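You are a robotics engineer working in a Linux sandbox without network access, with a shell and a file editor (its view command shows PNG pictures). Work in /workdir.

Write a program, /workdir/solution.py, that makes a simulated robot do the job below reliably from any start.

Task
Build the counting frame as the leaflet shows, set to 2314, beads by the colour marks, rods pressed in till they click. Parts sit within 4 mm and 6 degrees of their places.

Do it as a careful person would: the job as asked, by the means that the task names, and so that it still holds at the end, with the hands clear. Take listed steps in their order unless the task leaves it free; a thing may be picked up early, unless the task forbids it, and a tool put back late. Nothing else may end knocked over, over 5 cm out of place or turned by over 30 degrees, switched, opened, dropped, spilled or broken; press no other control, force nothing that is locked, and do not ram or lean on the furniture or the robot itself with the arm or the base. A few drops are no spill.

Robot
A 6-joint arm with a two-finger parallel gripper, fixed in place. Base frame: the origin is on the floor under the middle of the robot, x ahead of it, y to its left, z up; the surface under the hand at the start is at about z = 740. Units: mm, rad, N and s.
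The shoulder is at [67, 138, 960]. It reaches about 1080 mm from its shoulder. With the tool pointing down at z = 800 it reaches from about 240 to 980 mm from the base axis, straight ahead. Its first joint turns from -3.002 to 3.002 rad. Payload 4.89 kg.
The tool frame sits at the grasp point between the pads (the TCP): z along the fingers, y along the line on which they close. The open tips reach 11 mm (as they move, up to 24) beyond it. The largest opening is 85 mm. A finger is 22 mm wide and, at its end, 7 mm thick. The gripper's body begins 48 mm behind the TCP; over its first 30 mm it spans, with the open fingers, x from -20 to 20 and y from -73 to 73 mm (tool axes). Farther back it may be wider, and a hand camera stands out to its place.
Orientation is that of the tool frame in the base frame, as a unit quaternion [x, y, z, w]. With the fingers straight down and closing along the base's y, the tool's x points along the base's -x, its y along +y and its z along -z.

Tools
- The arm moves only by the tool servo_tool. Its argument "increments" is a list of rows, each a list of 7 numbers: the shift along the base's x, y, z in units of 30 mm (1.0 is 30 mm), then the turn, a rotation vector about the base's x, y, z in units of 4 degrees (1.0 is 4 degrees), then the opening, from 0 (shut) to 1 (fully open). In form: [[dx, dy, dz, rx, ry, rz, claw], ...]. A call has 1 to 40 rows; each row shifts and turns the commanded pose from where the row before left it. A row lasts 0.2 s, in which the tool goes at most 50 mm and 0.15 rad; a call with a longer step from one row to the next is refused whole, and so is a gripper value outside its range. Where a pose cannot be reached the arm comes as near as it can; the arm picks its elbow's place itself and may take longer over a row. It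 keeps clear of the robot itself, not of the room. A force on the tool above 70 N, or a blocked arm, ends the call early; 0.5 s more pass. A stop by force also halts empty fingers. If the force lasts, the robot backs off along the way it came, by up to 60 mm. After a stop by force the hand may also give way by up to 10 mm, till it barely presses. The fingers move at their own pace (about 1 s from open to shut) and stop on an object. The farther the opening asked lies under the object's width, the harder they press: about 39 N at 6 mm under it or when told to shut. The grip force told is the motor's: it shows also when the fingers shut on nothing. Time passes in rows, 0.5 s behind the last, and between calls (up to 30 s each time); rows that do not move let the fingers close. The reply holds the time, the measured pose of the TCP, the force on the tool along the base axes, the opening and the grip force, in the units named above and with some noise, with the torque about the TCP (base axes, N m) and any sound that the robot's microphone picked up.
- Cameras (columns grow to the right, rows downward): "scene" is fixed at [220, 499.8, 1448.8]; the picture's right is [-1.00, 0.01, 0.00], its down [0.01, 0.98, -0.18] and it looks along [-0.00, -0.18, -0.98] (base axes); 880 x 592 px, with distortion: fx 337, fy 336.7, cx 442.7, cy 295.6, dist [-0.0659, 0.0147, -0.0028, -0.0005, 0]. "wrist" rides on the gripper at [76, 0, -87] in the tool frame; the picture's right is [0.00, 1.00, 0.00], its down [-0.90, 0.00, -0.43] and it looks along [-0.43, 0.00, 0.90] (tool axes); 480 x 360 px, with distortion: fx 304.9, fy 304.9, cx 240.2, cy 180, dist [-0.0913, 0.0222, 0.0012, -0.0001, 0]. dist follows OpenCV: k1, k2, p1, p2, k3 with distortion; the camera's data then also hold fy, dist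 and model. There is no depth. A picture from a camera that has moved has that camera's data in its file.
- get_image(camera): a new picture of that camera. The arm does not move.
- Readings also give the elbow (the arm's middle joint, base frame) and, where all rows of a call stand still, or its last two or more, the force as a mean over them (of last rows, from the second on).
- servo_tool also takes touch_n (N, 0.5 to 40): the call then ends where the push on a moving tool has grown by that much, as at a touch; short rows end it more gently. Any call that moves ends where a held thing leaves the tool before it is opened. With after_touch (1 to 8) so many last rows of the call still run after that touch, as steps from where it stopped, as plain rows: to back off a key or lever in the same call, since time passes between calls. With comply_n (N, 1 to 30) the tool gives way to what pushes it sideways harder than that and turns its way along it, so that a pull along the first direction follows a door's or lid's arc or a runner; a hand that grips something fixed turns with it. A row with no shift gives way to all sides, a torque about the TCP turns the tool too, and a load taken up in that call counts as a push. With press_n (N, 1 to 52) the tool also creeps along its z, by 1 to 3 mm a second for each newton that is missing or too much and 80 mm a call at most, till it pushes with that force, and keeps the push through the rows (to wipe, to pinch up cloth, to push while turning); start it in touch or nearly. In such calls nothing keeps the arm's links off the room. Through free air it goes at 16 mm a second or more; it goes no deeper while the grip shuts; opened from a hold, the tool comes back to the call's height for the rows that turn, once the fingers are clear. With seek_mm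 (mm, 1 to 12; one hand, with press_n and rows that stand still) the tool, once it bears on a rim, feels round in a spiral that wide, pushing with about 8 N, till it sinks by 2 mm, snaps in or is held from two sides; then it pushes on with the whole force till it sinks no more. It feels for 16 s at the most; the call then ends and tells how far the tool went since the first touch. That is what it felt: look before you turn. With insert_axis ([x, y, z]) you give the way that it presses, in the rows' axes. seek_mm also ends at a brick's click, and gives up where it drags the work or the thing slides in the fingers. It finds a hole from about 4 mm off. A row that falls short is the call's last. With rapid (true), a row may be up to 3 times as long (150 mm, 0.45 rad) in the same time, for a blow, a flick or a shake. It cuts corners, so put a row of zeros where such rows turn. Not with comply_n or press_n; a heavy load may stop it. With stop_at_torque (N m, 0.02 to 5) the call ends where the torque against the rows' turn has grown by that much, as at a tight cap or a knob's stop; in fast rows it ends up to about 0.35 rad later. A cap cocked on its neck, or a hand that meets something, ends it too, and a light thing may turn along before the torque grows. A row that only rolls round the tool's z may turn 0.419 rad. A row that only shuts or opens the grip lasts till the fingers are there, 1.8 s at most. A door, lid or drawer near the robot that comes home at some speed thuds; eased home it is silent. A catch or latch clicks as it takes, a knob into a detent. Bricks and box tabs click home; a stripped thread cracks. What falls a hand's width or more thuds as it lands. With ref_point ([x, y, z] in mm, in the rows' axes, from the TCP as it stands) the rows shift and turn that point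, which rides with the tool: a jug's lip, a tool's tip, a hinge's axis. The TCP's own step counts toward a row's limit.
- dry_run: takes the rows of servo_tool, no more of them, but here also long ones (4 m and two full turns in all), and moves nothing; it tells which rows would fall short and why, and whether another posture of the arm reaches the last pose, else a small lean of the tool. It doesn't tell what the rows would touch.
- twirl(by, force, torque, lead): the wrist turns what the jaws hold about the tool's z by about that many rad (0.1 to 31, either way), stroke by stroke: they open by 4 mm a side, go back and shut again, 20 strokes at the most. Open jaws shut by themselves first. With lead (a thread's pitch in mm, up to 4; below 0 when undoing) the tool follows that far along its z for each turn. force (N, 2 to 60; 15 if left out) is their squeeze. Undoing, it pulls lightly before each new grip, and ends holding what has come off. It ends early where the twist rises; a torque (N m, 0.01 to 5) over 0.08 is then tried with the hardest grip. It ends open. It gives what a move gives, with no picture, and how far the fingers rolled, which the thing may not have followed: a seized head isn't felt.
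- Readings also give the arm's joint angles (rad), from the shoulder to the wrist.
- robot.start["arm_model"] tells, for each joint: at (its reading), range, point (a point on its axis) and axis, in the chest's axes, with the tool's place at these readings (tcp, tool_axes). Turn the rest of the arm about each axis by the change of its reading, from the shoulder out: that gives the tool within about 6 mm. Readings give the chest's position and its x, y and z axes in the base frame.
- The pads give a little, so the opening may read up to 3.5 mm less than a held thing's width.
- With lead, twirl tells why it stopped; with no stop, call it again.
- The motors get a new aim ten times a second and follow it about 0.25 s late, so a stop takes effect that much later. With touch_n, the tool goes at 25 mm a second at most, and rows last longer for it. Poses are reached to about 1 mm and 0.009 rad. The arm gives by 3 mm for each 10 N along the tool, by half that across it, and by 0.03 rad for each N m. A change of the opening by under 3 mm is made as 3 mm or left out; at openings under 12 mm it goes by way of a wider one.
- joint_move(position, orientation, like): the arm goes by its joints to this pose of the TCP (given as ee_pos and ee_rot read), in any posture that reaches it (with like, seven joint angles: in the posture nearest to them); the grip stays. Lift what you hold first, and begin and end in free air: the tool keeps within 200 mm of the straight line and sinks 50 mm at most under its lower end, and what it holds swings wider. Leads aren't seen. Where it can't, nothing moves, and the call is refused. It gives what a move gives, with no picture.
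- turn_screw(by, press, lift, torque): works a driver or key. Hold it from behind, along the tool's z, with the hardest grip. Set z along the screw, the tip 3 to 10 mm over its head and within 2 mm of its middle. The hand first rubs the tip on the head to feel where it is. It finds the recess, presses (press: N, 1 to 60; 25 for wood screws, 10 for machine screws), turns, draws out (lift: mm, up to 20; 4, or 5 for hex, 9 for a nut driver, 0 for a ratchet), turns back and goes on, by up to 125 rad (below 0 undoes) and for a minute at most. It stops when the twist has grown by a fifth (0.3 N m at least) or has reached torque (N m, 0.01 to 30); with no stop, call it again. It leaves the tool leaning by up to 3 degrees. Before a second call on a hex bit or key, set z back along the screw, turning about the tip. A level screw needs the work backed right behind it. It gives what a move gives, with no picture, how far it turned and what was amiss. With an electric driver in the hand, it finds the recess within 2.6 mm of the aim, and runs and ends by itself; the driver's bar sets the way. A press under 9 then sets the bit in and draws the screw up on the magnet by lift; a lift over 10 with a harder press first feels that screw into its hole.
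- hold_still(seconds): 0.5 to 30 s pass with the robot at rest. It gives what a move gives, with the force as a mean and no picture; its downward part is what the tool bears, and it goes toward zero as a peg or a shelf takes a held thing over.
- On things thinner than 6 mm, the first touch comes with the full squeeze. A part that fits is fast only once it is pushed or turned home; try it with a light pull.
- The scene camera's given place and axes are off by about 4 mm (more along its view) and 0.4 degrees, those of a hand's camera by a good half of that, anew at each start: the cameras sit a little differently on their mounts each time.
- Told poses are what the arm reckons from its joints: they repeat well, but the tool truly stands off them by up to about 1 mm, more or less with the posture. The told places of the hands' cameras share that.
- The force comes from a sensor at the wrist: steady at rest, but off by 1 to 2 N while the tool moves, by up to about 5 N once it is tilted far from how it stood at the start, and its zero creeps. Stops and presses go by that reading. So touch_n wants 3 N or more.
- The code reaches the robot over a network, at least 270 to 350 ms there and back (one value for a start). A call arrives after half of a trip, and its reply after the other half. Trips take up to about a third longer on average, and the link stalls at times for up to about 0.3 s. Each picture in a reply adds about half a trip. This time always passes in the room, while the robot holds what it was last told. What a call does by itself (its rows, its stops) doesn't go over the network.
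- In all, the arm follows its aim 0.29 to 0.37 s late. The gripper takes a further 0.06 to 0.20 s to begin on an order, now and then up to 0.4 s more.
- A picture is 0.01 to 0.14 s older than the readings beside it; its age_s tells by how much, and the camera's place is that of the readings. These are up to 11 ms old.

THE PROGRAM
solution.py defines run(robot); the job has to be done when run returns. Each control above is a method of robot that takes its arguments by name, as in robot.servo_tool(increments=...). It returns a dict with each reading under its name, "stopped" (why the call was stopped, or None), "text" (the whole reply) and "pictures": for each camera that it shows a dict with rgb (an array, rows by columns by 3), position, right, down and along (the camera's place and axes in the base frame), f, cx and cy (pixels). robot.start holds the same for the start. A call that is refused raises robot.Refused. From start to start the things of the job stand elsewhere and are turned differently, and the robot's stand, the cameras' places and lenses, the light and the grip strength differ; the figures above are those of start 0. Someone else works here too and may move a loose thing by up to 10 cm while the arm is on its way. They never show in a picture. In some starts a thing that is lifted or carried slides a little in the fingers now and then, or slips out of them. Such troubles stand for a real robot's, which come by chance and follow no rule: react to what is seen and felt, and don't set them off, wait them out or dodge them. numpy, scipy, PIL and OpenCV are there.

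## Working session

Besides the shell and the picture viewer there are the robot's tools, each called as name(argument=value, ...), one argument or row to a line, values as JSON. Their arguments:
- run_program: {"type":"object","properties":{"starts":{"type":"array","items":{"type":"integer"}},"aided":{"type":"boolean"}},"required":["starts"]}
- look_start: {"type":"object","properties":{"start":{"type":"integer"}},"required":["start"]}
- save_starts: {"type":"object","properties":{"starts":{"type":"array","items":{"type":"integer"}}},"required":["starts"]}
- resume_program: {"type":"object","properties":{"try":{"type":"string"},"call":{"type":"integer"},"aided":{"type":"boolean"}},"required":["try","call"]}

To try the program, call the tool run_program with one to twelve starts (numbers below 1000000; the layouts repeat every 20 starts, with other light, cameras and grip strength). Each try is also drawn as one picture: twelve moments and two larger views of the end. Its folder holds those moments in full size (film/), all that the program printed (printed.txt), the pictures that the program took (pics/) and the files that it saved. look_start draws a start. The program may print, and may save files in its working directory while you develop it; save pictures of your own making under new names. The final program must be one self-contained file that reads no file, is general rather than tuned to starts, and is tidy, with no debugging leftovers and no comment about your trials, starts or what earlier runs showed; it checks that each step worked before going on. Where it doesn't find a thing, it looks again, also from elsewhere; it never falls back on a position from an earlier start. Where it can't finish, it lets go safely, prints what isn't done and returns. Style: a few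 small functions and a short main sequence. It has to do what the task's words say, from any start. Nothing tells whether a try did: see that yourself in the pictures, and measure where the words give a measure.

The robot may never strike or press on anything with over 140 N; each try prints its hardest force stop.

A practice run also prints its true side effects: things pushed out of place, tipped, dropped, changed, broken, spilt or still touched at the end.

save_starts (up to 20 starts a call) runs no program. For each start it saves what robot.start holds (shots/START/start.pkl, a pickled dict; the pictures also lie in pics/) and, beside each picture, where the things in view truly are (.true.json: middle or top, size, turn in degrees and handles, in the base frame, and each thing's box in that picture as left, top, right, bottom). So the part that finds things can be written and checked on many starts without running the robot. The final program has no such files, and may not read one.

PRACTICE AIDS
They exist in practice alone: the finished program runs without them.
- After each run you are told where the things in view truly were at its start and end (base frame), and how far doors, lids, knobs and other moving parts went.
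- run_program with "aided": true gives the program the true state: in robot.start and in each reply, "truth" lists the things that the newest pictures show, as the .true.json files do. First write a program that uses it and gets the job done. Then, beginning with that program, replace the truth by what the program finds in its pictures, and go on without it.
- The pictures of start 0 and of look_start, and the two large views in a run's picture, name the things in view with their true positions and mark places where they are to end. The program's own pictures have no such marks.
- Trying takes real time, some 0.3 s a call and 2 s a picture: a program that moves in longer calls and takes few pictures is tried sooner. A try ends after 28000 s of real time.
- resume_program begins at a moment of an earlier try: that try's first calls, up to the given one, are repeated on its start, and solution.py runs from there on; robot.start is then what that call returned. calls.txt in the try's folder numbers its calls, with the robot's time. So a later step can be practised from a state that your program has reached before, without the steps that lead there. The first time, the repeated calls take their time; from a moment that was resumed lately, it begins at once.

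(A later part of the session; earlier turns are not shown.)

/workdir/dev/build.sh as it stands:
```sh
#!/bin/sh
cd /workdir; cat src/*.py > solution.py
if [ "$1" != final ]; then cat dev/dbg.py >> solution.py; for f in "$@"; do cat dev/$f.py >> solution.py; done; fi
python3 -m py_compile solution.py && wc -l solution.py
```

```bash
cd /workdir && cat dev/dbg.py dev/drop.py dev/show.py dev/u.py; ls runs/029_start136; grep -n "" runs/029_start136/log.txt | sed -n 1,140p | cut -c1-170
```

```text
# ======== development logging (not part of the final program)
import pickle, traceback, time as _time
np.set_printoptions(precision=2, suppress=True, linewidth=200)
_LOG = open("log.txt", "w"); _S = {"n": 0, "o": None, "calls": 0, "ev": []}
def _log(*a): print(f"[{_S['calls']} {_S['o']['clock'] if _S['o'] else 0:.0f}]", *a, file=_LOG, flush=True)
def _rv(T): return Rotation.from_matrix(T[:3, :3]).as_rotvec(degrees=True)
def _p(T): return "None" if T is None else f"{T[:3, 3]} {_rv(T)}"
def _name(k): return getattr(k, "colour", type(k).__name__) if isinstance(k, Kind) else k
def _args(a): return [_name(x) for x in a if isinstance(x, (str, int, Kind))]
_SKIP = ('clock','ee_pos','ee_rot','force','wrist_torque','width','grip_force','joint angles','elbow','chest position','chest axes',"joints allow a turn about the tool's z of",'mean force')
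class _Robot:
    def __init__(s, r): s.r = r; s.start = r.start; _S["o"] = r.start
    def __getattr__(s, n): return getattr(s.r, n)
    def servo_tool(s, **k):
        o = s.r.servo_tool(**k); _S["o"] = o; _S["calls"] += 1
        extra = [l for l in o['text'].split('\n') if l.split(':')[0] not in _SKIP]
        big = np.linalg.norm(o["force"]) > 8 and "press_n" not in k and "touch_n" not in k
        if extra or len(k) > 1 or big or o["stopped"]: _log("   servo", {a: b for a, b in k.items() if a != "increments"}, np.array(o["ee_pos"]), "F", o["force"], "w", o["width"], "stopped" if o["stopped"] else "", str(extra)[:110])
        if "thud" in o["text"] and "touch_n" not in k and k["increments"][0][6] == 0: _S["ev"].append(f"thud@{_S['calls']}")
        if "left the tool" in o["text"]: _S["ev"].append(f"SLIP@{_S['calls']}")
        if "out of reach" in o["text"]: _S["ev"].append(f"reach@{_S['calls']}")
        if big: _S["ev"].append(f"F{np.linalg.norm(o['force']):.0f}@{_S['calls']}")
        return o
    def get_image(s, **k):
        _S["calls"] += 1; _S["pic"] = s.r.get_image(**k); return _S["pic"]
_look = Arm.look
def look(self, *a):
    v = _look(self, *a); _S["n"] += 1
    pic = dict(_S["pic"]["pictures"]["wrist"]); del pic["rgb"]
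    cv2.imwrite(f"v{_S['calls']:03d}.png", _S["pic"]["pictures"]["wrist"]["rgb"][..., ::-1])
    pickle.dump(dict(pic=pic, tool=self.tool, width=self.width, cast=self.cast, mount=self.mount, drift=self.drift, held=self.held, frame=_S["work"].frame, stacks=dict(_S["work"].stacks), truth=_S["pic"].get("truth"), extent=v.extent, leads={_name(k): list(l) for k, l in _S["work"].leads.items()}), open(f"v{_S['calls']:03d}.pkl", "wb"))
    return v
Arm.look = look
def _wrap(owner, name, show=lambda r, *a: ""):
    f = getattr(owner, name) if owner else globals()[name]
    def g(*a, **k):
        try: r = f(*a, **k)
        except (Retry, GiveUp) as e:
            _log(name, _args(a), "RAISED", repr(e))
            if owner is None and name in _STEPS: _S["ev"].append(f"{name}{''.join(map(str, _args(a)))}@{_S['calls']}:{str(e)[4:28]}")
            raise
        _log(name, _args(a), show(r, *a)); return r
    setattr(owner, name, g) if owner else globals().__setitem__(name, g)
_STEPS = ("set_rod", "add_bead", "set_bar", "find_base", "rescue")
for _n in _STEPS: _wrap(None, _n)
def _uv(w, at): return tuple(w.place_of(at).round().astype(int).tolist())
_wrap(None, "tap", lambda r, *a: r)
_wrap(None, "fit_mount", lambda r, *a: f"{_p(r[0])} {_p(r[1])}")
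_wrap(None, "count_stack", lambda r, w, c: w.stacks[c])
_wrap(None, "choose_grasp", lambda r, w, g, o, obs: f"part {_uv(w, r[0])} tilt {angle(r[0][:3,2], UP):.0f} yaw {wrapped(yaw_of(r[1]) - w.facing):.0f} held {_p(inverse(r[1]) @ r[0] @ pose(turn=(0,180,0)))} crowd {crowding(r[1], o, obs):.1f}")
_wrap(Work, "survey", lambda r, w, *a: {_name(k): [_uv(w, p) for p in v] for k, v in w.leads.items()})
_wrap(Work, "sticks", lambda r, w, *a: [(_uv(w, p), round(wrapped(heading(p[:3, 0]) - w.facing))) for p in distinct(r, 30)[:3]])
_wrap(None, "fetch", lambda r, w, *a: w.arm.width)
_wrap(None, "make_room", lambda r, *a: r)
_wrap(None, "roll_bar"); _wrap(None, "push_along")
_wrap(None, "carry", lambda r, w, *a: _S.pop("path", ""))
_move = Arm.move
def _mv(self, goal, *a):
    if self.held is not None: _S["path"] = _S.get("path", "")[-120:] + f" ({_uv(_S['work'], goal)[:2]} {transform(goal, self.load)[:, 2].min() - BOARD_Z:.0f})"
    else: _S["path"] = ""
    return _move(self, goal, *a)
Arm.move = _mv
_wrap(None, "take_stick", lambda r, w, *a: w.arm.width)
_wrap(Work, "find_frame", lambda r, w, *a: _p(w.frame))
_wrap(None, "put_down", lambda r, w: _uv(w, w.arm.tool))
_wrap(None, "measure", lambda r, w, *a: f"held {_p(w.arm.held @ pose(turn=(0,180,0)))} frame {_p(w.frame)}")
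_wrap(None, "measure_rod", lambda r, w, *a: f"held {_p(w.arm.held @ pose(turn=(0,180,0)))}")
_wrap(Arm, "settle", lambda r, a, g: f"err {(a.tool - g)[:3, 3]} {angle(a.tool[:3,2], g[:3,2]):.2f} load {np.abs(transform(a.tool, a.load) - transform(g, a.load))[:, :2].max():.2f}")
_wrap(Arm, "feel", lambda r, a, g, *_: f"left {r:.1f} err {(a.tool - g)[:3, 3]}")
_fit = fit
def fit(*a, **k):
    r = _fit(*a, **k); c = [f.name for f in traceback.extract_stack(limit=4)]
    if c[2] == "track_frame" or c[1] == "measure" or ("fetch" in c and c[2] == "refit"): _log("   fit", c[2], f"share {r[1]:.2f} moved", _p(inverse(a[2]) @ r[0]))
    return r
_init = Work.__init__
def _winit(self, *a): _init(self, *a); _S["work"] = self
Work.__init__ = _winit
_run = run
def run(robot):
    try: _run(_Robot(robot))
    except Exception: print(traceback.format_exc()[-700:])
    print("calls", _S["calls"], "t", _S["o"]["clock"], "events", " ".join(_S["ev"])[:900])

# ======== development: let parts fall on purpose, to practise recovery
_DROP = {"rod": 0.35, "bead": 0.35, "bar": 0.3}; _PATH = {"rod": 520, "bead": 520, "bar": 300}; _MOST = {"rod": 2, "bead": 3, "bar": 1}
_D = {"left": None, "holding": False, "rng": None, "n": {}}
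_servo = _Robot.servo_tool
def _dropping(s, **k):
    if _D["rng"] is None: _D["rng"] = np.random.default_rng(int(s.start["pictures"]["wrist"]["rgb"].sum()))
    rows = [list(r) for r in k["increments"]]
    if _D["left"] is not None and len(k) == 1 and rows[0][6] == 0:
        for i, r in enumerate(rows):
            _D["left"] -= 30 * np.linalg.norm(r[:3])
            if _D["left"] < 0:
                _D["left"] = None; _D["holding"] = False; w = _S["o"]["width"]
                rows = rows[:i] + [r[:6] + [min((w + 14) / 85, 1)] for r in rows[i:i + 3]]
                _servo(s, increments=rows); _S["ev"].append(f"DROP {_D['kind']}@{_S['calls']}"); _log("DROP", _D["kind"])
                return _servo(s, increments=[[0] * 7] * 2)
    o = _servo(s, **k)
    holding = rows[-1][6] == 0 and o["width"] > 5
    if holding and not _D["holding"] and not np.any(rows):
        kind = _D["kind"] = "rod" if o["width"] < 13 else "bar" if o["width"] < 28 else "bead"
        if _D["rng"].random() < _DROP[kind] and _D["n"].get(kind, 0) < _MOST[kind]:
            _D["left"] = _D["rng"].uniform(40, _PATH[kind]); _D["n"][kind] = _D["n"].get(kind, 0) + 1
    if not holding: _D["left"] = None
    _D["holding"] = holding
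    return o
_Robot.servo_tool = _dropping
import sys,cv2,numpy as np,glob
ims=[]
for a in sys.argv[2:]:
    s,n=a.split(':'); ns=sorted(int(f[-7:-4]) for f in glob.glob(f'runs/{sys.argv[1]}_start{s}/v*.png'))
    n=max(k for k in ns if k<=int(n)); im=cv2.imread(f'runs/{sys.argv[1]}_start{s}/v{n:03d}.png')
    im=(255*(im/255/max(np.percentile(im,99)/255,.3)).clip(0,1)**.8).astype(np.uint8)
    cv2.putText(im,f'{s}:{n}',(5,20),0,.6,(0,0,255),2); ims.append(im)
while len(ims)%3 and len(ims)>3: ims.append(ims[0]*0)
cv2.imwrite('dev/a.png',np.vstack([np.hstack(ims[i:i+3]) for i in range(0,len(ims),3)]))
exec(open('dev/t.py').read())
def lv(run,n):
    d=pickle.load(open(f'runs/{run}/v{n:03d}.pkl','rb')); pic=dict(d['pic']); pic['rgb']=cv2.imread(f'runs/{run}/v{n:03d}.png')[...,::-1].copy()
    v=View(pic,d['tool'][:3,3],420,d['cast'],d['mount'],d['drift'])
    return v.without(*[transform(d['tool'],p) for p in fingers(d['width'])]),d
def P(T): return f"{T[:3,3]} z{T[:3,2]}"
calls.txt
film
film.png
log.txt
pics
printed.txt
solution.py
v002.pkl
v002.png
v004.pkl
v004.png
v006.pkl
v006.png
v008.pkl
v008.png
v010.pkl
v010.png
v012.pkl
v012.png
v014.pkl
v014.png
v017.pkl
v017.png
v019.pkl
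v019.png
v021.pkl
v021.png
v023.pkl
v023.png
v026.pkl
v026.png
v033.pkl
v033.png
v047.pkl
v047.png
v050.pkl
v050.png
v058.pkl
v058.png
v072.pkl
v072.png
v075.pkl
v075.png
v083.pkl
v083.png
v097.pkl
v097.png
v100.pkl
v100.png
v115.pkl
v115.png
v117.pkl
v117.png
v119.pkl
v119.png
v128.pkl
v128.png
v130.pkl
v130.png
v132.pkl
v132.png
v141.pkl
v141.png
v143.pkl
v143.png
v145.pkl
v145.png
v154.pkl
v154.png
v156.pkl
v156.png
v158.pkl
v158.png
v167.pkl
v167.png
v169.pkl
v169.png
v171.pkl
v171.png
v180.pkl
v180.png
v182.pkl
v182.png
v184.pkl
v184.png
v193.pkl
v193.png
v195.pkl
v195.png
v197.pkl
v197.png
v206.pkl
v206.png
v208.pkl
v208.png
v210.pkl
v210.png
v219.pkl
v219.png
v221.pkl
v221.png
v223.pkl
v223.png
v232.pkl
v232.png
v234.pkl
v234.png
v236.pkl
v236.png
1:[2 3]    fit track_frame share 0.89 moved [-1.15 -0.41  0.08] [-0.   -0.    0.44]
2:[2 3]    fit track_frame share 0.89 moved [-0.   -0.02  0.08] [-0. -0.  0.]
3:[2 3] find_frame [] [486.4  483.87 780.15] [ -0.    0.  -45.2]
4:[14 25] fit_mount [] [ 3.69 -2.52  2.48] [ 0.12 -0.05 -0.21] [482.21 484.53 780.4 ] [ -0.   0. -45.]
5:[14 25] find_base [] 
6:[21 36] survey [] {'StandingRod': [(-213, 19, 40), (-266, 19, 40), (-214, 71, 40), (-266, 71, 40)], 'red': [(-275, -150, -23), (199, 64, -31)], 'yellow': [(200, -138, -
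7:[23 45] choose_grasp [] part (-214, 19, 41) tilt 0 yaw 0 held [-0. -0. 41.] [-0. -0. -0.] crowd 0.1
8:[26 49]    fit refit share 0.79 moved [-0.38  0.11  0.08] [-0.03  0.01  0.  ]
9:[27 53]    servo {'touch_n': 5} [346.2 648.7 860.9] F [-0.4, 0.5, -0.3] w 30.4  []
10:[27 53] feel [5, 5] left 1.1 err [ 0.53 -0.41 -0.82]
11:[29 57] fetch ['StandingRod'] 9.6
12:[32 61] carry []  ((-213, 19) 42) ((-213, 18) 95) ((-93, -46) 95) ((-93, -46) 62)
13:[33 61]    fit best_fit share 0.48 moved [-0.99  0.77 -0.31] [ 0.03  0.05 -0.01]
14:[33 61]    fit best_fit share 0.48 moved [-1.71  0.73 -5.72] [ 0.    0.33 -0.01]
15:[33 61]    fit best_fit share 0.40 moved [-2.74  0.62 -9.77] [-0.24  5.55  0.01]
16:[33 61]    fit best_fit share 0.31 moved [ 0.28  0.25 -0.85] [-0.43  0.94  0.  ]
17:[33 61]    fit best_fit share 0.41 moved [-1.59  0.69  1.  ] [-0.2  -0.86  0.  ]
18:[33 61]    fit best_fit share 0.48 moved [-0.74  0.8  -0.47] [ 0.03  5.94 -0.  ]
19:[33 61]    fit best_fit share 0.48 moved [-1.57  0.74 -0.37] [  0.01 -19.69  -0.01]
20:[33 61]    fit best_fit share 0.44 moved [-3.39  0.65 -2.16] [ 0.79  5.8  -0.01]
21:[33 61]    fit track_frame share 0.99 moved [-0.04  0.12 -0.02] [-0.    0.   -0.03]
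22:[33 61] measure [] held [-0.95  0.75 40.69] [ 0.03  0.05 -0.01] frame [483.88 484.72 779.76] [ -0.     0.   -45.03]
23:[35 67]    servo {'touch_n': 4.0} [405.8 538.2 885. ] F [0.5, 0.4, 0.4] w 9.6 stopped ["stopped in row 13: the force on the tool changed by as much as was asked; the c
24:[35 67] feel [] left 14.6 err [-0.18  0.94 14.54]
25:[36 68] measure_rod [] held [-0.77  0.75 40.24] [ 0.03  0.05 -0.01]
26:[40 73] settle [] err [-0.64  0.1  -0.6 ] 0.16 load 0.86
27:[41 76]    servo {'touch_n': 4.0} [418.3 549.1 866.5] F [-0.8, 0.1, 0.7] w 9.6 stopped ["stopped in row 10: the force on the tool changed by as much as was asked; the 
28:[41 76] feel [3] left 4.5 err [ 0.16 -0.3   4.5 ]
29:[42 78]    servo {'press_n': 16, 'insert_axis': [0, 0, -1]} [418.6 550.  865.2] F [-3.2, -0.3, 15.7] w 9.6  ['heard: snap']
30:[44 82] set_rod ['red'] 
31:[47 86] choose_grasp [] part (-266, 19, 41) tilt 0 yaw 0 held [ 0. -0. 41.] [-0.  0. -0.] crowd -0.0
32:[50 90]    fit refit share 0.81 moved [-0.13  0.08  0.04] [-0.04  0.    0.  ]
33:[51 94]    servo {'touch_n': 5} [309.3 685.3 860.6] F [0.6, -0.3, 0.5] w 30.4  []
34:[51 94] feel [5, 5] left 1.1 err [ 0.38 -0.65 -0.82]
35:[53 97] fetch ['StandingRod'] 9.6
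36:[57 104] carry []  ((-265, 18) 42) ((-265, 18) 95) ((-265, -46) 95) ((-31, -46) 95) ((-31, -46) 62)
37:[58 104]    fit best_fit share 0.43 moved [-0.96  0.59 -0.33] [-0.04  0.52 -0.01]
38:[58 104]    fit best_fit share 0.43 moved [-2.16  0.57 -5.37] [-0.06  0.99 -0.  ]
39:[58 104]    fit best_fit share 0.44 moved [ -2.91   0.55 -10.77] [-0.07  1.29 -0.  ]
40:[58 104]    fit best_fit share 0.28 moved [0.17 0.14 1.06] [-0.46  1.28  0.  ]
41:[58 104]    fit best_fit share 0.38 moved [-2.07  0.57  1.26] [-0.27 -0.2   0.01]
42:[58 104]    fit best_fit share 0.43 moved [-0.76  0.61 -0.45] [-0.04  6.42 -0.  ]
43:[58 104]    fit best_fit share 0.43 moved [-1.98  0.58 -0.24] [ -0.05 -19.08  -0.01]
44:[58 104]    fit best_fit share 0.41 moved [-3.    0.52 -3.01] [ 0.65  5.45 -0.02]
45:[58 104]    fit track_frame share 0.99 moved [-0.02 -0.19 -0.03] [-0.    0.    0.04]
46:[58 104] measure [] held [-0.59  0.63 40.67] [-0.04  0.52 -0.01] frame [483.74 484.6  779.73] [ -0.   0. -45.]
47:[60 109]    servo {'touch_n': 4.0} [449.7 493.4 884.6] F [-0.1, 0.7, 0.5] w 9.6 stopped ["stopped in row 13: the force on the tool changed by as much as was asked; the
48:[60 109] feel [] left 14.2 err [ 0.16  0.   14.21]
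49:[61 110] measure_rod [] held [-0.28  0.62 39.87] [-0.04  0.52 -0.01]
50:[65 115] settle [] err [ 0.21 -0.35  0.  ] 0.16 load 0.55
51:[66 118]    servo {'touch_n': 4.0} [462.2 505.4 865.8] F [0.7, 0.9, 1.0] w 9.6 stopped ["stopped in row 10: the force on the tool changed by as much as was asked; the 
52:[66 118] feel [3] left 4.2 err [ 0.41 -0.25  4.2 ]
53:[67 120]    servo {'press_n': 16, 'insert_axis': [0, 0, -1]} [462.  506.  864.8] F [-2.1, -2.1, 15.3] w 9.6  ['heard: snap']
54:[69 124] set_rod ['yellow'] 
55:[72 128] choose_grasp [] part (-214, 72, 40) tilt 0 yaw 0 held [ 0.  0. 41.] [-0.  0.  0.] crowd -0.0
56:[75 131]    fit refit share 0.87 moved [-0.27  0.29 -0.03] [-0.05 -0.   -0.  ]
57:[76 135]    servo {'touch_n': 5} [383.  685.9 860.2] F [1.6, 0.3, 0.1] w 29.7  []
58:[76 135] feel [5, 5] left 0.8 err [ 0.24 -0.34 -0.7 ]
59:[78 138] fetch ['StandingRod'] 9.6
60:[82 145] carry []  ((-214, 71) 41) ((-213, 71) 95) ((-213, -46) 95) ((31, -46) 95) ((31, -46) 62)
61:[83 145]    fit best_fit share 0.49 moved [ 0.86  0.22 -1.68] [-0.    0.01 -0.  ]
62:[83 145]    fit best_fit share 0.50 moved [-0.17  0.18 -6.86] [-0.01  0.42 -0.01]
63:[83 145]    fit best_fit share 0.49 moved [ -0.97   0.16 -12.21] [-0.01  0.73 -0.01]
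64:[83 145]    fit best_fit share 0.29 moved [ 0.66  0.   -0.68] [-0.22  1.28 -0.  ]
65:[83 145]    fit best_fit share 0.42 moved [-1.09  0.21  0.68] [-0.2  -0.71  0.  ]
66:[83 145]    fit best_fit share 0.49 moved [ 1.05  0.23 -2.13] [ 0.    5.85 -0.  ]
67:[83 145]    fit best_fit share 0.50 moved [-0.05  0.17 -0.8 ] [ -0.01 -19.5   -0.01]
68:[83 145]    fit best_fit share 0.35 moved [ 0.38  0.24 -2.48] [ 0.16 18.84 -0.01]
69:[83 145]    fit track_frame share 0.98 moved [0.11 0.3  0.  ] [-0.    0.   -0.03]
70:[83 145] measure [] held [ 0.87  0.22 39.32] [-0.    0.01 -0.  ] frame [484.03 484.73 779.73] [ -0.     0.   -45.03]
71:[85 150]    servo {'touch_n': 4.0} [494.9 451.1 884.3] F [-0.7, 0.6, 0.0] w 9.6 stopped ["stopped in row 12: the force on the tool changed by as much as was asked; the
72:[85 150] feel [] left 15.3 err [ 0.22 -0.13 15.25]
73:[86 152] measure_rod [] held [ 0.77  0.22 39.57] [-0.    0.01 -0.  ]
74:[90 156] settle [] err [-0.33  0.32  0.3 ] 0.24 load 0.76
75:[91 159]    servo {'touch_n': 4.0} [506.6 463.3 865.6] F [1.4, 0.3, -0.2] w 9.6 stopped ["stopped in row 10: the force on the tool changed by as much as was asked; the
76:[91 159] feel [3] left 4.3 err [-0.03  0.12  4.3 ]
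77:[92 162]    servo {'press_n': 16, 'insert_axis': [0, 0, -1]} [506.8 463.  864.3] F [-1.7, -1.9, 15.3] w 9.6  ['heard: snap']
78:[94 165] set_rod ['green'] 
79:[97 170] choose_grasp [] part (-266, 70, 40) tilt 0 yaw 0 held [ 0. -0. 41.] [ 0. -0.  0.] crowd -0.0
80:[100 174]    fit refit share 0.87 moved [ 0.36  0.57 -0.01] [ 0.02  0.01 -0.  ]
81:[101 177]    servo {'touch_n': 5} [345.6 722.2 861.4] F [0.7, 0.7, 0.2] w 30.0  []
82:[101 177] feel [5, 5] left 0.9 err [-0.23 -0.88  0.2 ]
83:[103 181] fetch ['StandingRod'] 9.6
84:[105 184] DROP rod
85:[106 186] carry [] RAISED Lost('the part slipped out of the fingers')
86:[106 186] measure [] RAISED Lost('the part slipped out of the fingers')
87:[106 186] measure_rod [] RAISED Lost('the part slipped out of the fingers')
88:[111 194] settle [] err [ 0.54 -0.04 -0.53] 0.41 load 0.39
89:[112 198]    servo {'touch_n': 4.0} [549.7 418.3 908.3] F [0.6, 1.2, 0.4] w 0.0  []
90:[112 198] feel [2] left 0.6 err [-0.06 -0.64  0.07]
91:[113 200] tap [20] None
92:[115 203] sticks ['LyingRod'] [((-350, -39, -12), -6)]
93:[117 207] sticks ['LyingRod'] [((-355, -34, -12), -6)]
94:[119 209] sticks ['LyingRod'] [((-356, -34, -12), -6)]
95:[119 209] choose_grasp [24] part (-356, -34, -27) tilt 0 yaw -6 held [ 0.  4. 21.] [0. 0. 0.] crowd 32.6
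96:[121 220]    servo {'touch_n': 4.0} [210.8 710.1 810.8] F [0.7, -0.6, 2.5] w 24.4 stopped ["stopped in row 36: the force on the tool changed by as much as was asked; t
97:[121 220] feel [] left 47.8 err [-0.06  0.65 47.8 ]
98:[125 226] take_stick ['LyingRod'] RAISED Retry('the fingers missed the part')
99:[125 226] rescue ['LyingRod'] RAISED Retry('the fingers missed the part')
100:[128 230] sticks ['LyingRod'] [((-350, -39, -12), -6)]
101:[130 233] sticks ['LyingRod'] [((-356, -37, -12), -6)]
102:[132 235] sticks ['LyingRod'] [((-356, -33, -12), -6)]
103:[132 235] make_room ['LyingRod'] False
104:[132 235] choose_grasp [24] part (-356, -33, -27) tilt 0 yaw -6 held [25.  4. 21.] [0. 0. 0.] crowd 33.3
105:[134 246]    servo {'touch_n': 4.0} [231.6 725.3 808. ] F [0.2, -0.3, 2.1] w 23.8 stopped ["stopped in row 37: the force on the tool changed by as much as was asked; 
106:[134 246] feel [] left 45.0 err [ 0.57 -0.07 45.  ]
107:[138 253] take_stick ['LyingRod'] RAISED Retry('the fingers missed the part')
108:[138 253] rescue ['LyingRod'] RAISED Retry('the fingers missed the part')
109:[141 256] sticks ['LyingRod'] [((-350, -39, -12), -6)]
110:[143 260] sticks ['LyingRod'] [((-355, -34, -12), -6)]
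111:[145 262] sticks ['LyingRod'] [((-356, -33, -12), -6)]
112:[145 262] make_room ['LyingRod'] False
113:[145 262] choose_grasp [24] part (-356, -33, -27) tilt 0 yaw -6 held [-45.   4.  21.] [0. 0. 0.] crowd 33.0
114:[147 273]    servo {'touch_n': 4.0} [176.1 683.1 812.3] F [-0.1, -0.2, 2.4] w 24.1 stopped ["stopped in row 36: the force on the tool changed by as much as was asked;
115:[147 273] feel [] left 49.3 err [-0.79  1.17 49.3 ]
116:[151 280] take_stick ['LyingRod'] RAISED Retry('the fingers missed the part')
117:[151 280] rescue ['LyingRod'] RAISED Retry('the fingers missed the part')
118:[154 283] sticks ['LyingRod'] [((-350, -39, -12), -6)]
119:[156 287] sticks ['LyingRod'] [((-356, -33, -12), -6)]
120:[158 289] sticks ['LyingRod'] [((-355, -33, -12), -6)]
121:[158 289] make_room ['LyingRod'] False
122:[158 289] choose_grasp [24] part (-355, -33, -27) tilt 0 yaw -6 held [25.  4. 21.] [0. 0. 0.] crowd 34.2
123:[160 300]    servo {'touch_n': 4.0} [230.9 724.8 807.7] F [0.1, -0.1, 1.9] w 23.8 stopped ["stopped in row 37: the force on the tool changed by as much as was asked; 
124:[160 300] feel [] left 44.7 err [-0.55 -0.42 44.7 ]
125:[164 307] take_stick ['LyingRod'] RAISED Retry('the fingers missed the part')
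126:[164 307] rescue ['LyingRod'] RAISED Retry('the fingers missed the part')
127:[167 311] sticks ['LyingRod'] [((-350, -40, -12), -6)]
128:[169 314] sticks ['LyingRod'] [((-356, -33, -12), -6)]
129:[171 317] sticks ['LyingRod'] [((-356, -34, -12), -6)]
130:[171 317] make_room ['LyingRod'] False
131:[171 317] choose_grasp [24] part (-356, -34, -27) tilt 0 yaw -6 held [ 0.  4. 21.] [0. 0. 0.] crowd 32.6
132:[173 328]    servo {'touch_n': 4.0} [211.1 710.6 810. ] F [1.2, -0.3, 2.8] w 23.8 stopped ["stopped in row 37: the force on the tool changed by as much as was asked; 
133:[173 328] feel [] left 47.0 err [ 0.31  0.63 47.  ]
134:[177 334] take_stick ['LyingRod'] RAISED Retry('the fingers missed the part')
135:[177 334] rescue ['LyingRod'] RAISED Retry('the fingers missed the part')
136:[180 338] sticks ['LyingRod'] [((-350, -39, -12), -6)]
137:[182 342] sticks ['LyingRod'] [((-355, -33, -12), -6)]
138:[184 344] sticks ['LyingRod'] [((-356, -33, -12), -6)]
139:[184 344] make_room ['LyingRod'] False
140:[184 344] choose_grasp [24] part (-356, -33, -27) tilt 0 yaw -6 held [-45.   4.  21.] [0. 0. 0.] crowd 32.6
```

```bash
cd /workdir && python3 dev/show.py 029 136:115 136:117 136:119
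```

```text
(no output)
```

View /workdir/dev/a.png

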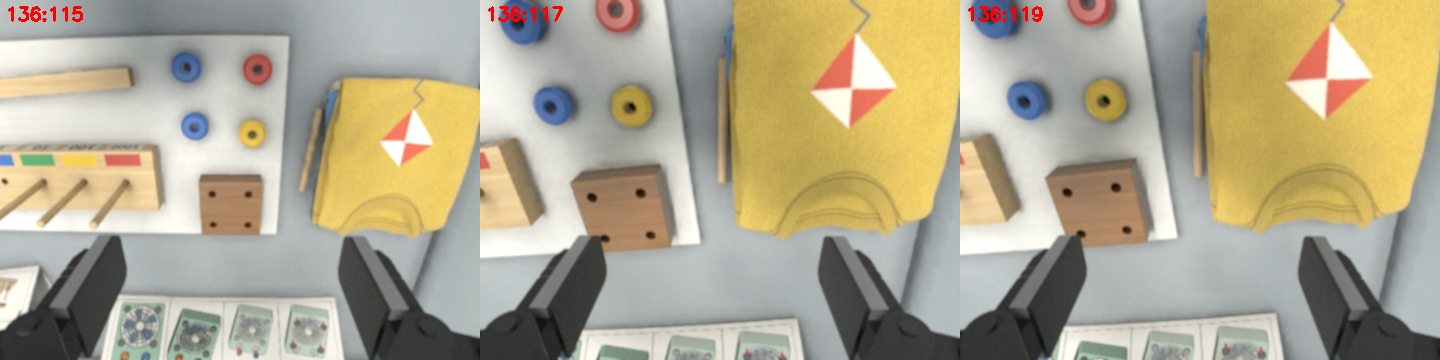

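```bash
cd /workdir && cat runs/029_start124/printed.txt runs/029_start139/printed.txt; awk -F'[][ ]' '$2>=350 && $2<=384' runs/029_start124/log.txt | grep -v "fit best" | cut -c1-220; echo; awk -F'[][ ]' '$2>=275 && $2<=303' runs/029_start139/log.txt | grep -v "fit best" | cut -c1-220
```

```text
calls 459 t 871.6 events thud@105 DROP rod@105 set_rodblue@132:rod is not in its hole thud@232 DROP bead@232 add_beadyellow2@235:bead is not on its rod DROP bead@267 add_beadyellow3@271:bead is not on its rod DROP bead@345 add_beadblue2@349:bead is not on its rod add_beadblue3@381:bead is not on its rod
calls 505 t 997.6 events DROP rod@30 set_rodred@56:rod is not in its hole DROP rod@118 set_rodgreen@146:rod is not in its hole DROP bead@212 add_beadred1@216:bead is not on its rod DROP bead@267 add_beadyellow1@271:bead is not on its rod add_beadyellow2@301:bead is not on its rod DROP bead@350 add_beadgreen1@354:bead is not on its rod add_beadgreen1@371:bead sat crooked in the 
[353 672] choose_grasp [] part (-152, -75, -30) tilt 0 yaw 0 held [ 0.  -0.  15.5] [-0.  0. -0.] crowd -0.0
[356 676]    fit refit share 0.95 moved [-3.9   0.05  7.04] [1.05 0.74 0.  ]
[357 680]    servo {'touch_n': 5} [392.1 536.5 773.6] F [-0.2, 0.8, 0.6] w 52.1  []
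[357 680] feel [5, 5] left 1.3 err [ 0.59 -0.09  1.1 ]
[359 683] fetch ['blue'] 36.5
[363 691] carry []  ((-151, -79) 36) ((-151, -79) 45) ((-151, -95) 45) ((93, -95) 45) ((93, -95) 170)
[364 691]    fit track_frame share 0.99 moved [-0.57 -0.24  0.  ] [-0.   0.  -0.1]
[364 691] measure [-95] held [ 0.52 -0.32 17.12] [ 0.18 -0.19 -0.01] frame [554.15 485.43 779.18] [  0.     0.   -45.13]
[366 695] settle [] err [-0.37  0.3   3.4 ] 0.12 load 0.38
[367 701]    servo {'touch_n': 4.0} [619.9 419.3 850.2] F [0.3, 0.2, 0.4] w 36.5  []
[367 701] feel [3] left 1.0 err [0.33 0.3  0.9 ]
[371 708]    fit track_frame share 0.98 moved [0.42 0.1  0.01] [-0.    0.    0.11]
[371 708] count_stack ['blue'] 2
[371 708] add_bead ['blue', 2] 
[373 712] choose_grasp [] part (341, -147, -30) tilt 0 yaw 0 held [ 0.   0.  15.5] [-0.  0.  0.] crowd -0.0
[376 716]    fit refit share 0.99 moved [-1.7  -0.26 -0.44] [-0.08  0.21  0.  ]
[377 720]    servo {'touch_n': 5} [690.6 138.7 768.1] F [0.8, 0.4, 1.3] w 52.4 stopped ["stopped in row 11: the force on the tool changed by as much as was asked; the commanded pose now lies on the
[377 720] feel [5, 5] left 3.7 err [0.73 0.08 3.6 ]
[378 721] fetch ['blue'] RAISED Lost("something is in the fingers' way")
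[381 726]    fit track_frame share 0.98 moved [0.18 0.   0.01] [-0.    0.   -0.03]
[381 726] count_stack ['blue'] 2
[381 726] add_bead ['blue', 3] RAISED Retry('the bead is not on its rod')
[383 729] choose_grasp [] part (340, -147, -30) tilt 0 yaw -45 held [ 0.   0.  15.5] [-0.  0.  0.] crowd -0.0

[276 540]    fit refit share 0.60 moved [1.44 0.37 1.1 ] [-1.62  4.22 -0.  ]
[277 543]    servo {'touch_n': 5} [502.6 334.8 772.7] F [-0.2, 0.5, -0.3] w 52.5  []
[277 543] feel [5, 5] left 0.9 err [-0.84  0.38  0.2 ]
[279 547] fetch ['yellow'] 38.1
[282 554] carry []  ((-32, -93) 35) ((-31, -93) 95) ((-31, -95) 95) ((-31, -95) 172)
[283 554]    fit track_frame share 0.98 moved [-0.    0.03 -0.  ] [-0.   -0.   -0.01]
[283 554] measure [-95] held [ 1.32  0.31 15.19] [-0.16  0.38  0.  ] frame [591.23 378.17 780.55] [ -0.     0.   -45.18]
[286 560] settle [] err [-0.24  0.08  1.35] 0.17 load 0.31
[287 566]    servo {'touch_n': 4.0} [570.3 399.3 849.6] F [-0.6, 0.0, -0.7] w 38.1  []
[287 566] feel [3] left 0.9 err [0.26 0.08 0.85]
[291 573]    fit track_frame share 0.99 moved [ 0.02 -0.03  0.  ] [-0.   -0.   -0.02]
[291 573] count_stack ['yellow'] 1
[291 573] add_bead ['yellow', 1] 
[293 576] choose_grasp [] part (-288, -51, -32) tilt 0 yaw -60 held [ 0.   0.  15.5] [-0.  0.  0.] crowd -0.0
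[296 582]    fit refit share 0.77 moved [ 2.57 -3.23  4.16] [-0.21  9.7  -0.  ]
[297 586]    servo {'touch_n': 5} [356.5 541.4 770.2] F [-0.1, 0.6, 0.9] w 52.0 stopped ["stopped in row 10: the force on the tool changed by as much as was asked; the commanded pose now lies on the
[297 586] feel [5, 5] left 3.5 err [-0.2  -0.24  3.52]
[298 587] fetch ['yellow'] RAISED Lost("something is in the fingers' way")
[301 592]    fit track_frame share 0.99 moved [ 0.09 -0.1  -0.01] [-0.   -0.    0.01]
[301 592] count_stack ['yellow'] 1
[301 592] add_bead ['yellow', 2] RAISED Retry('the bead is not on its rod')
[303 595] choose_grasp [] part (-289, -52, -30) tilt 7 yaw 15 held [ 0.   0.  15.5] [ 0. -0.  0.] crowd -0.0
```

```bash
cd /workdir && dev/build.sh final && awk 'length>110' solution.py; python3 -m pyflakes solution.py 2>&1 | head; grep -n "open(\|pickle\|truth" solution.py; cp solution.py dev/solution_v3_final.py
```

```text
1212 solution.py
python3.13: No module named pyflakes
```

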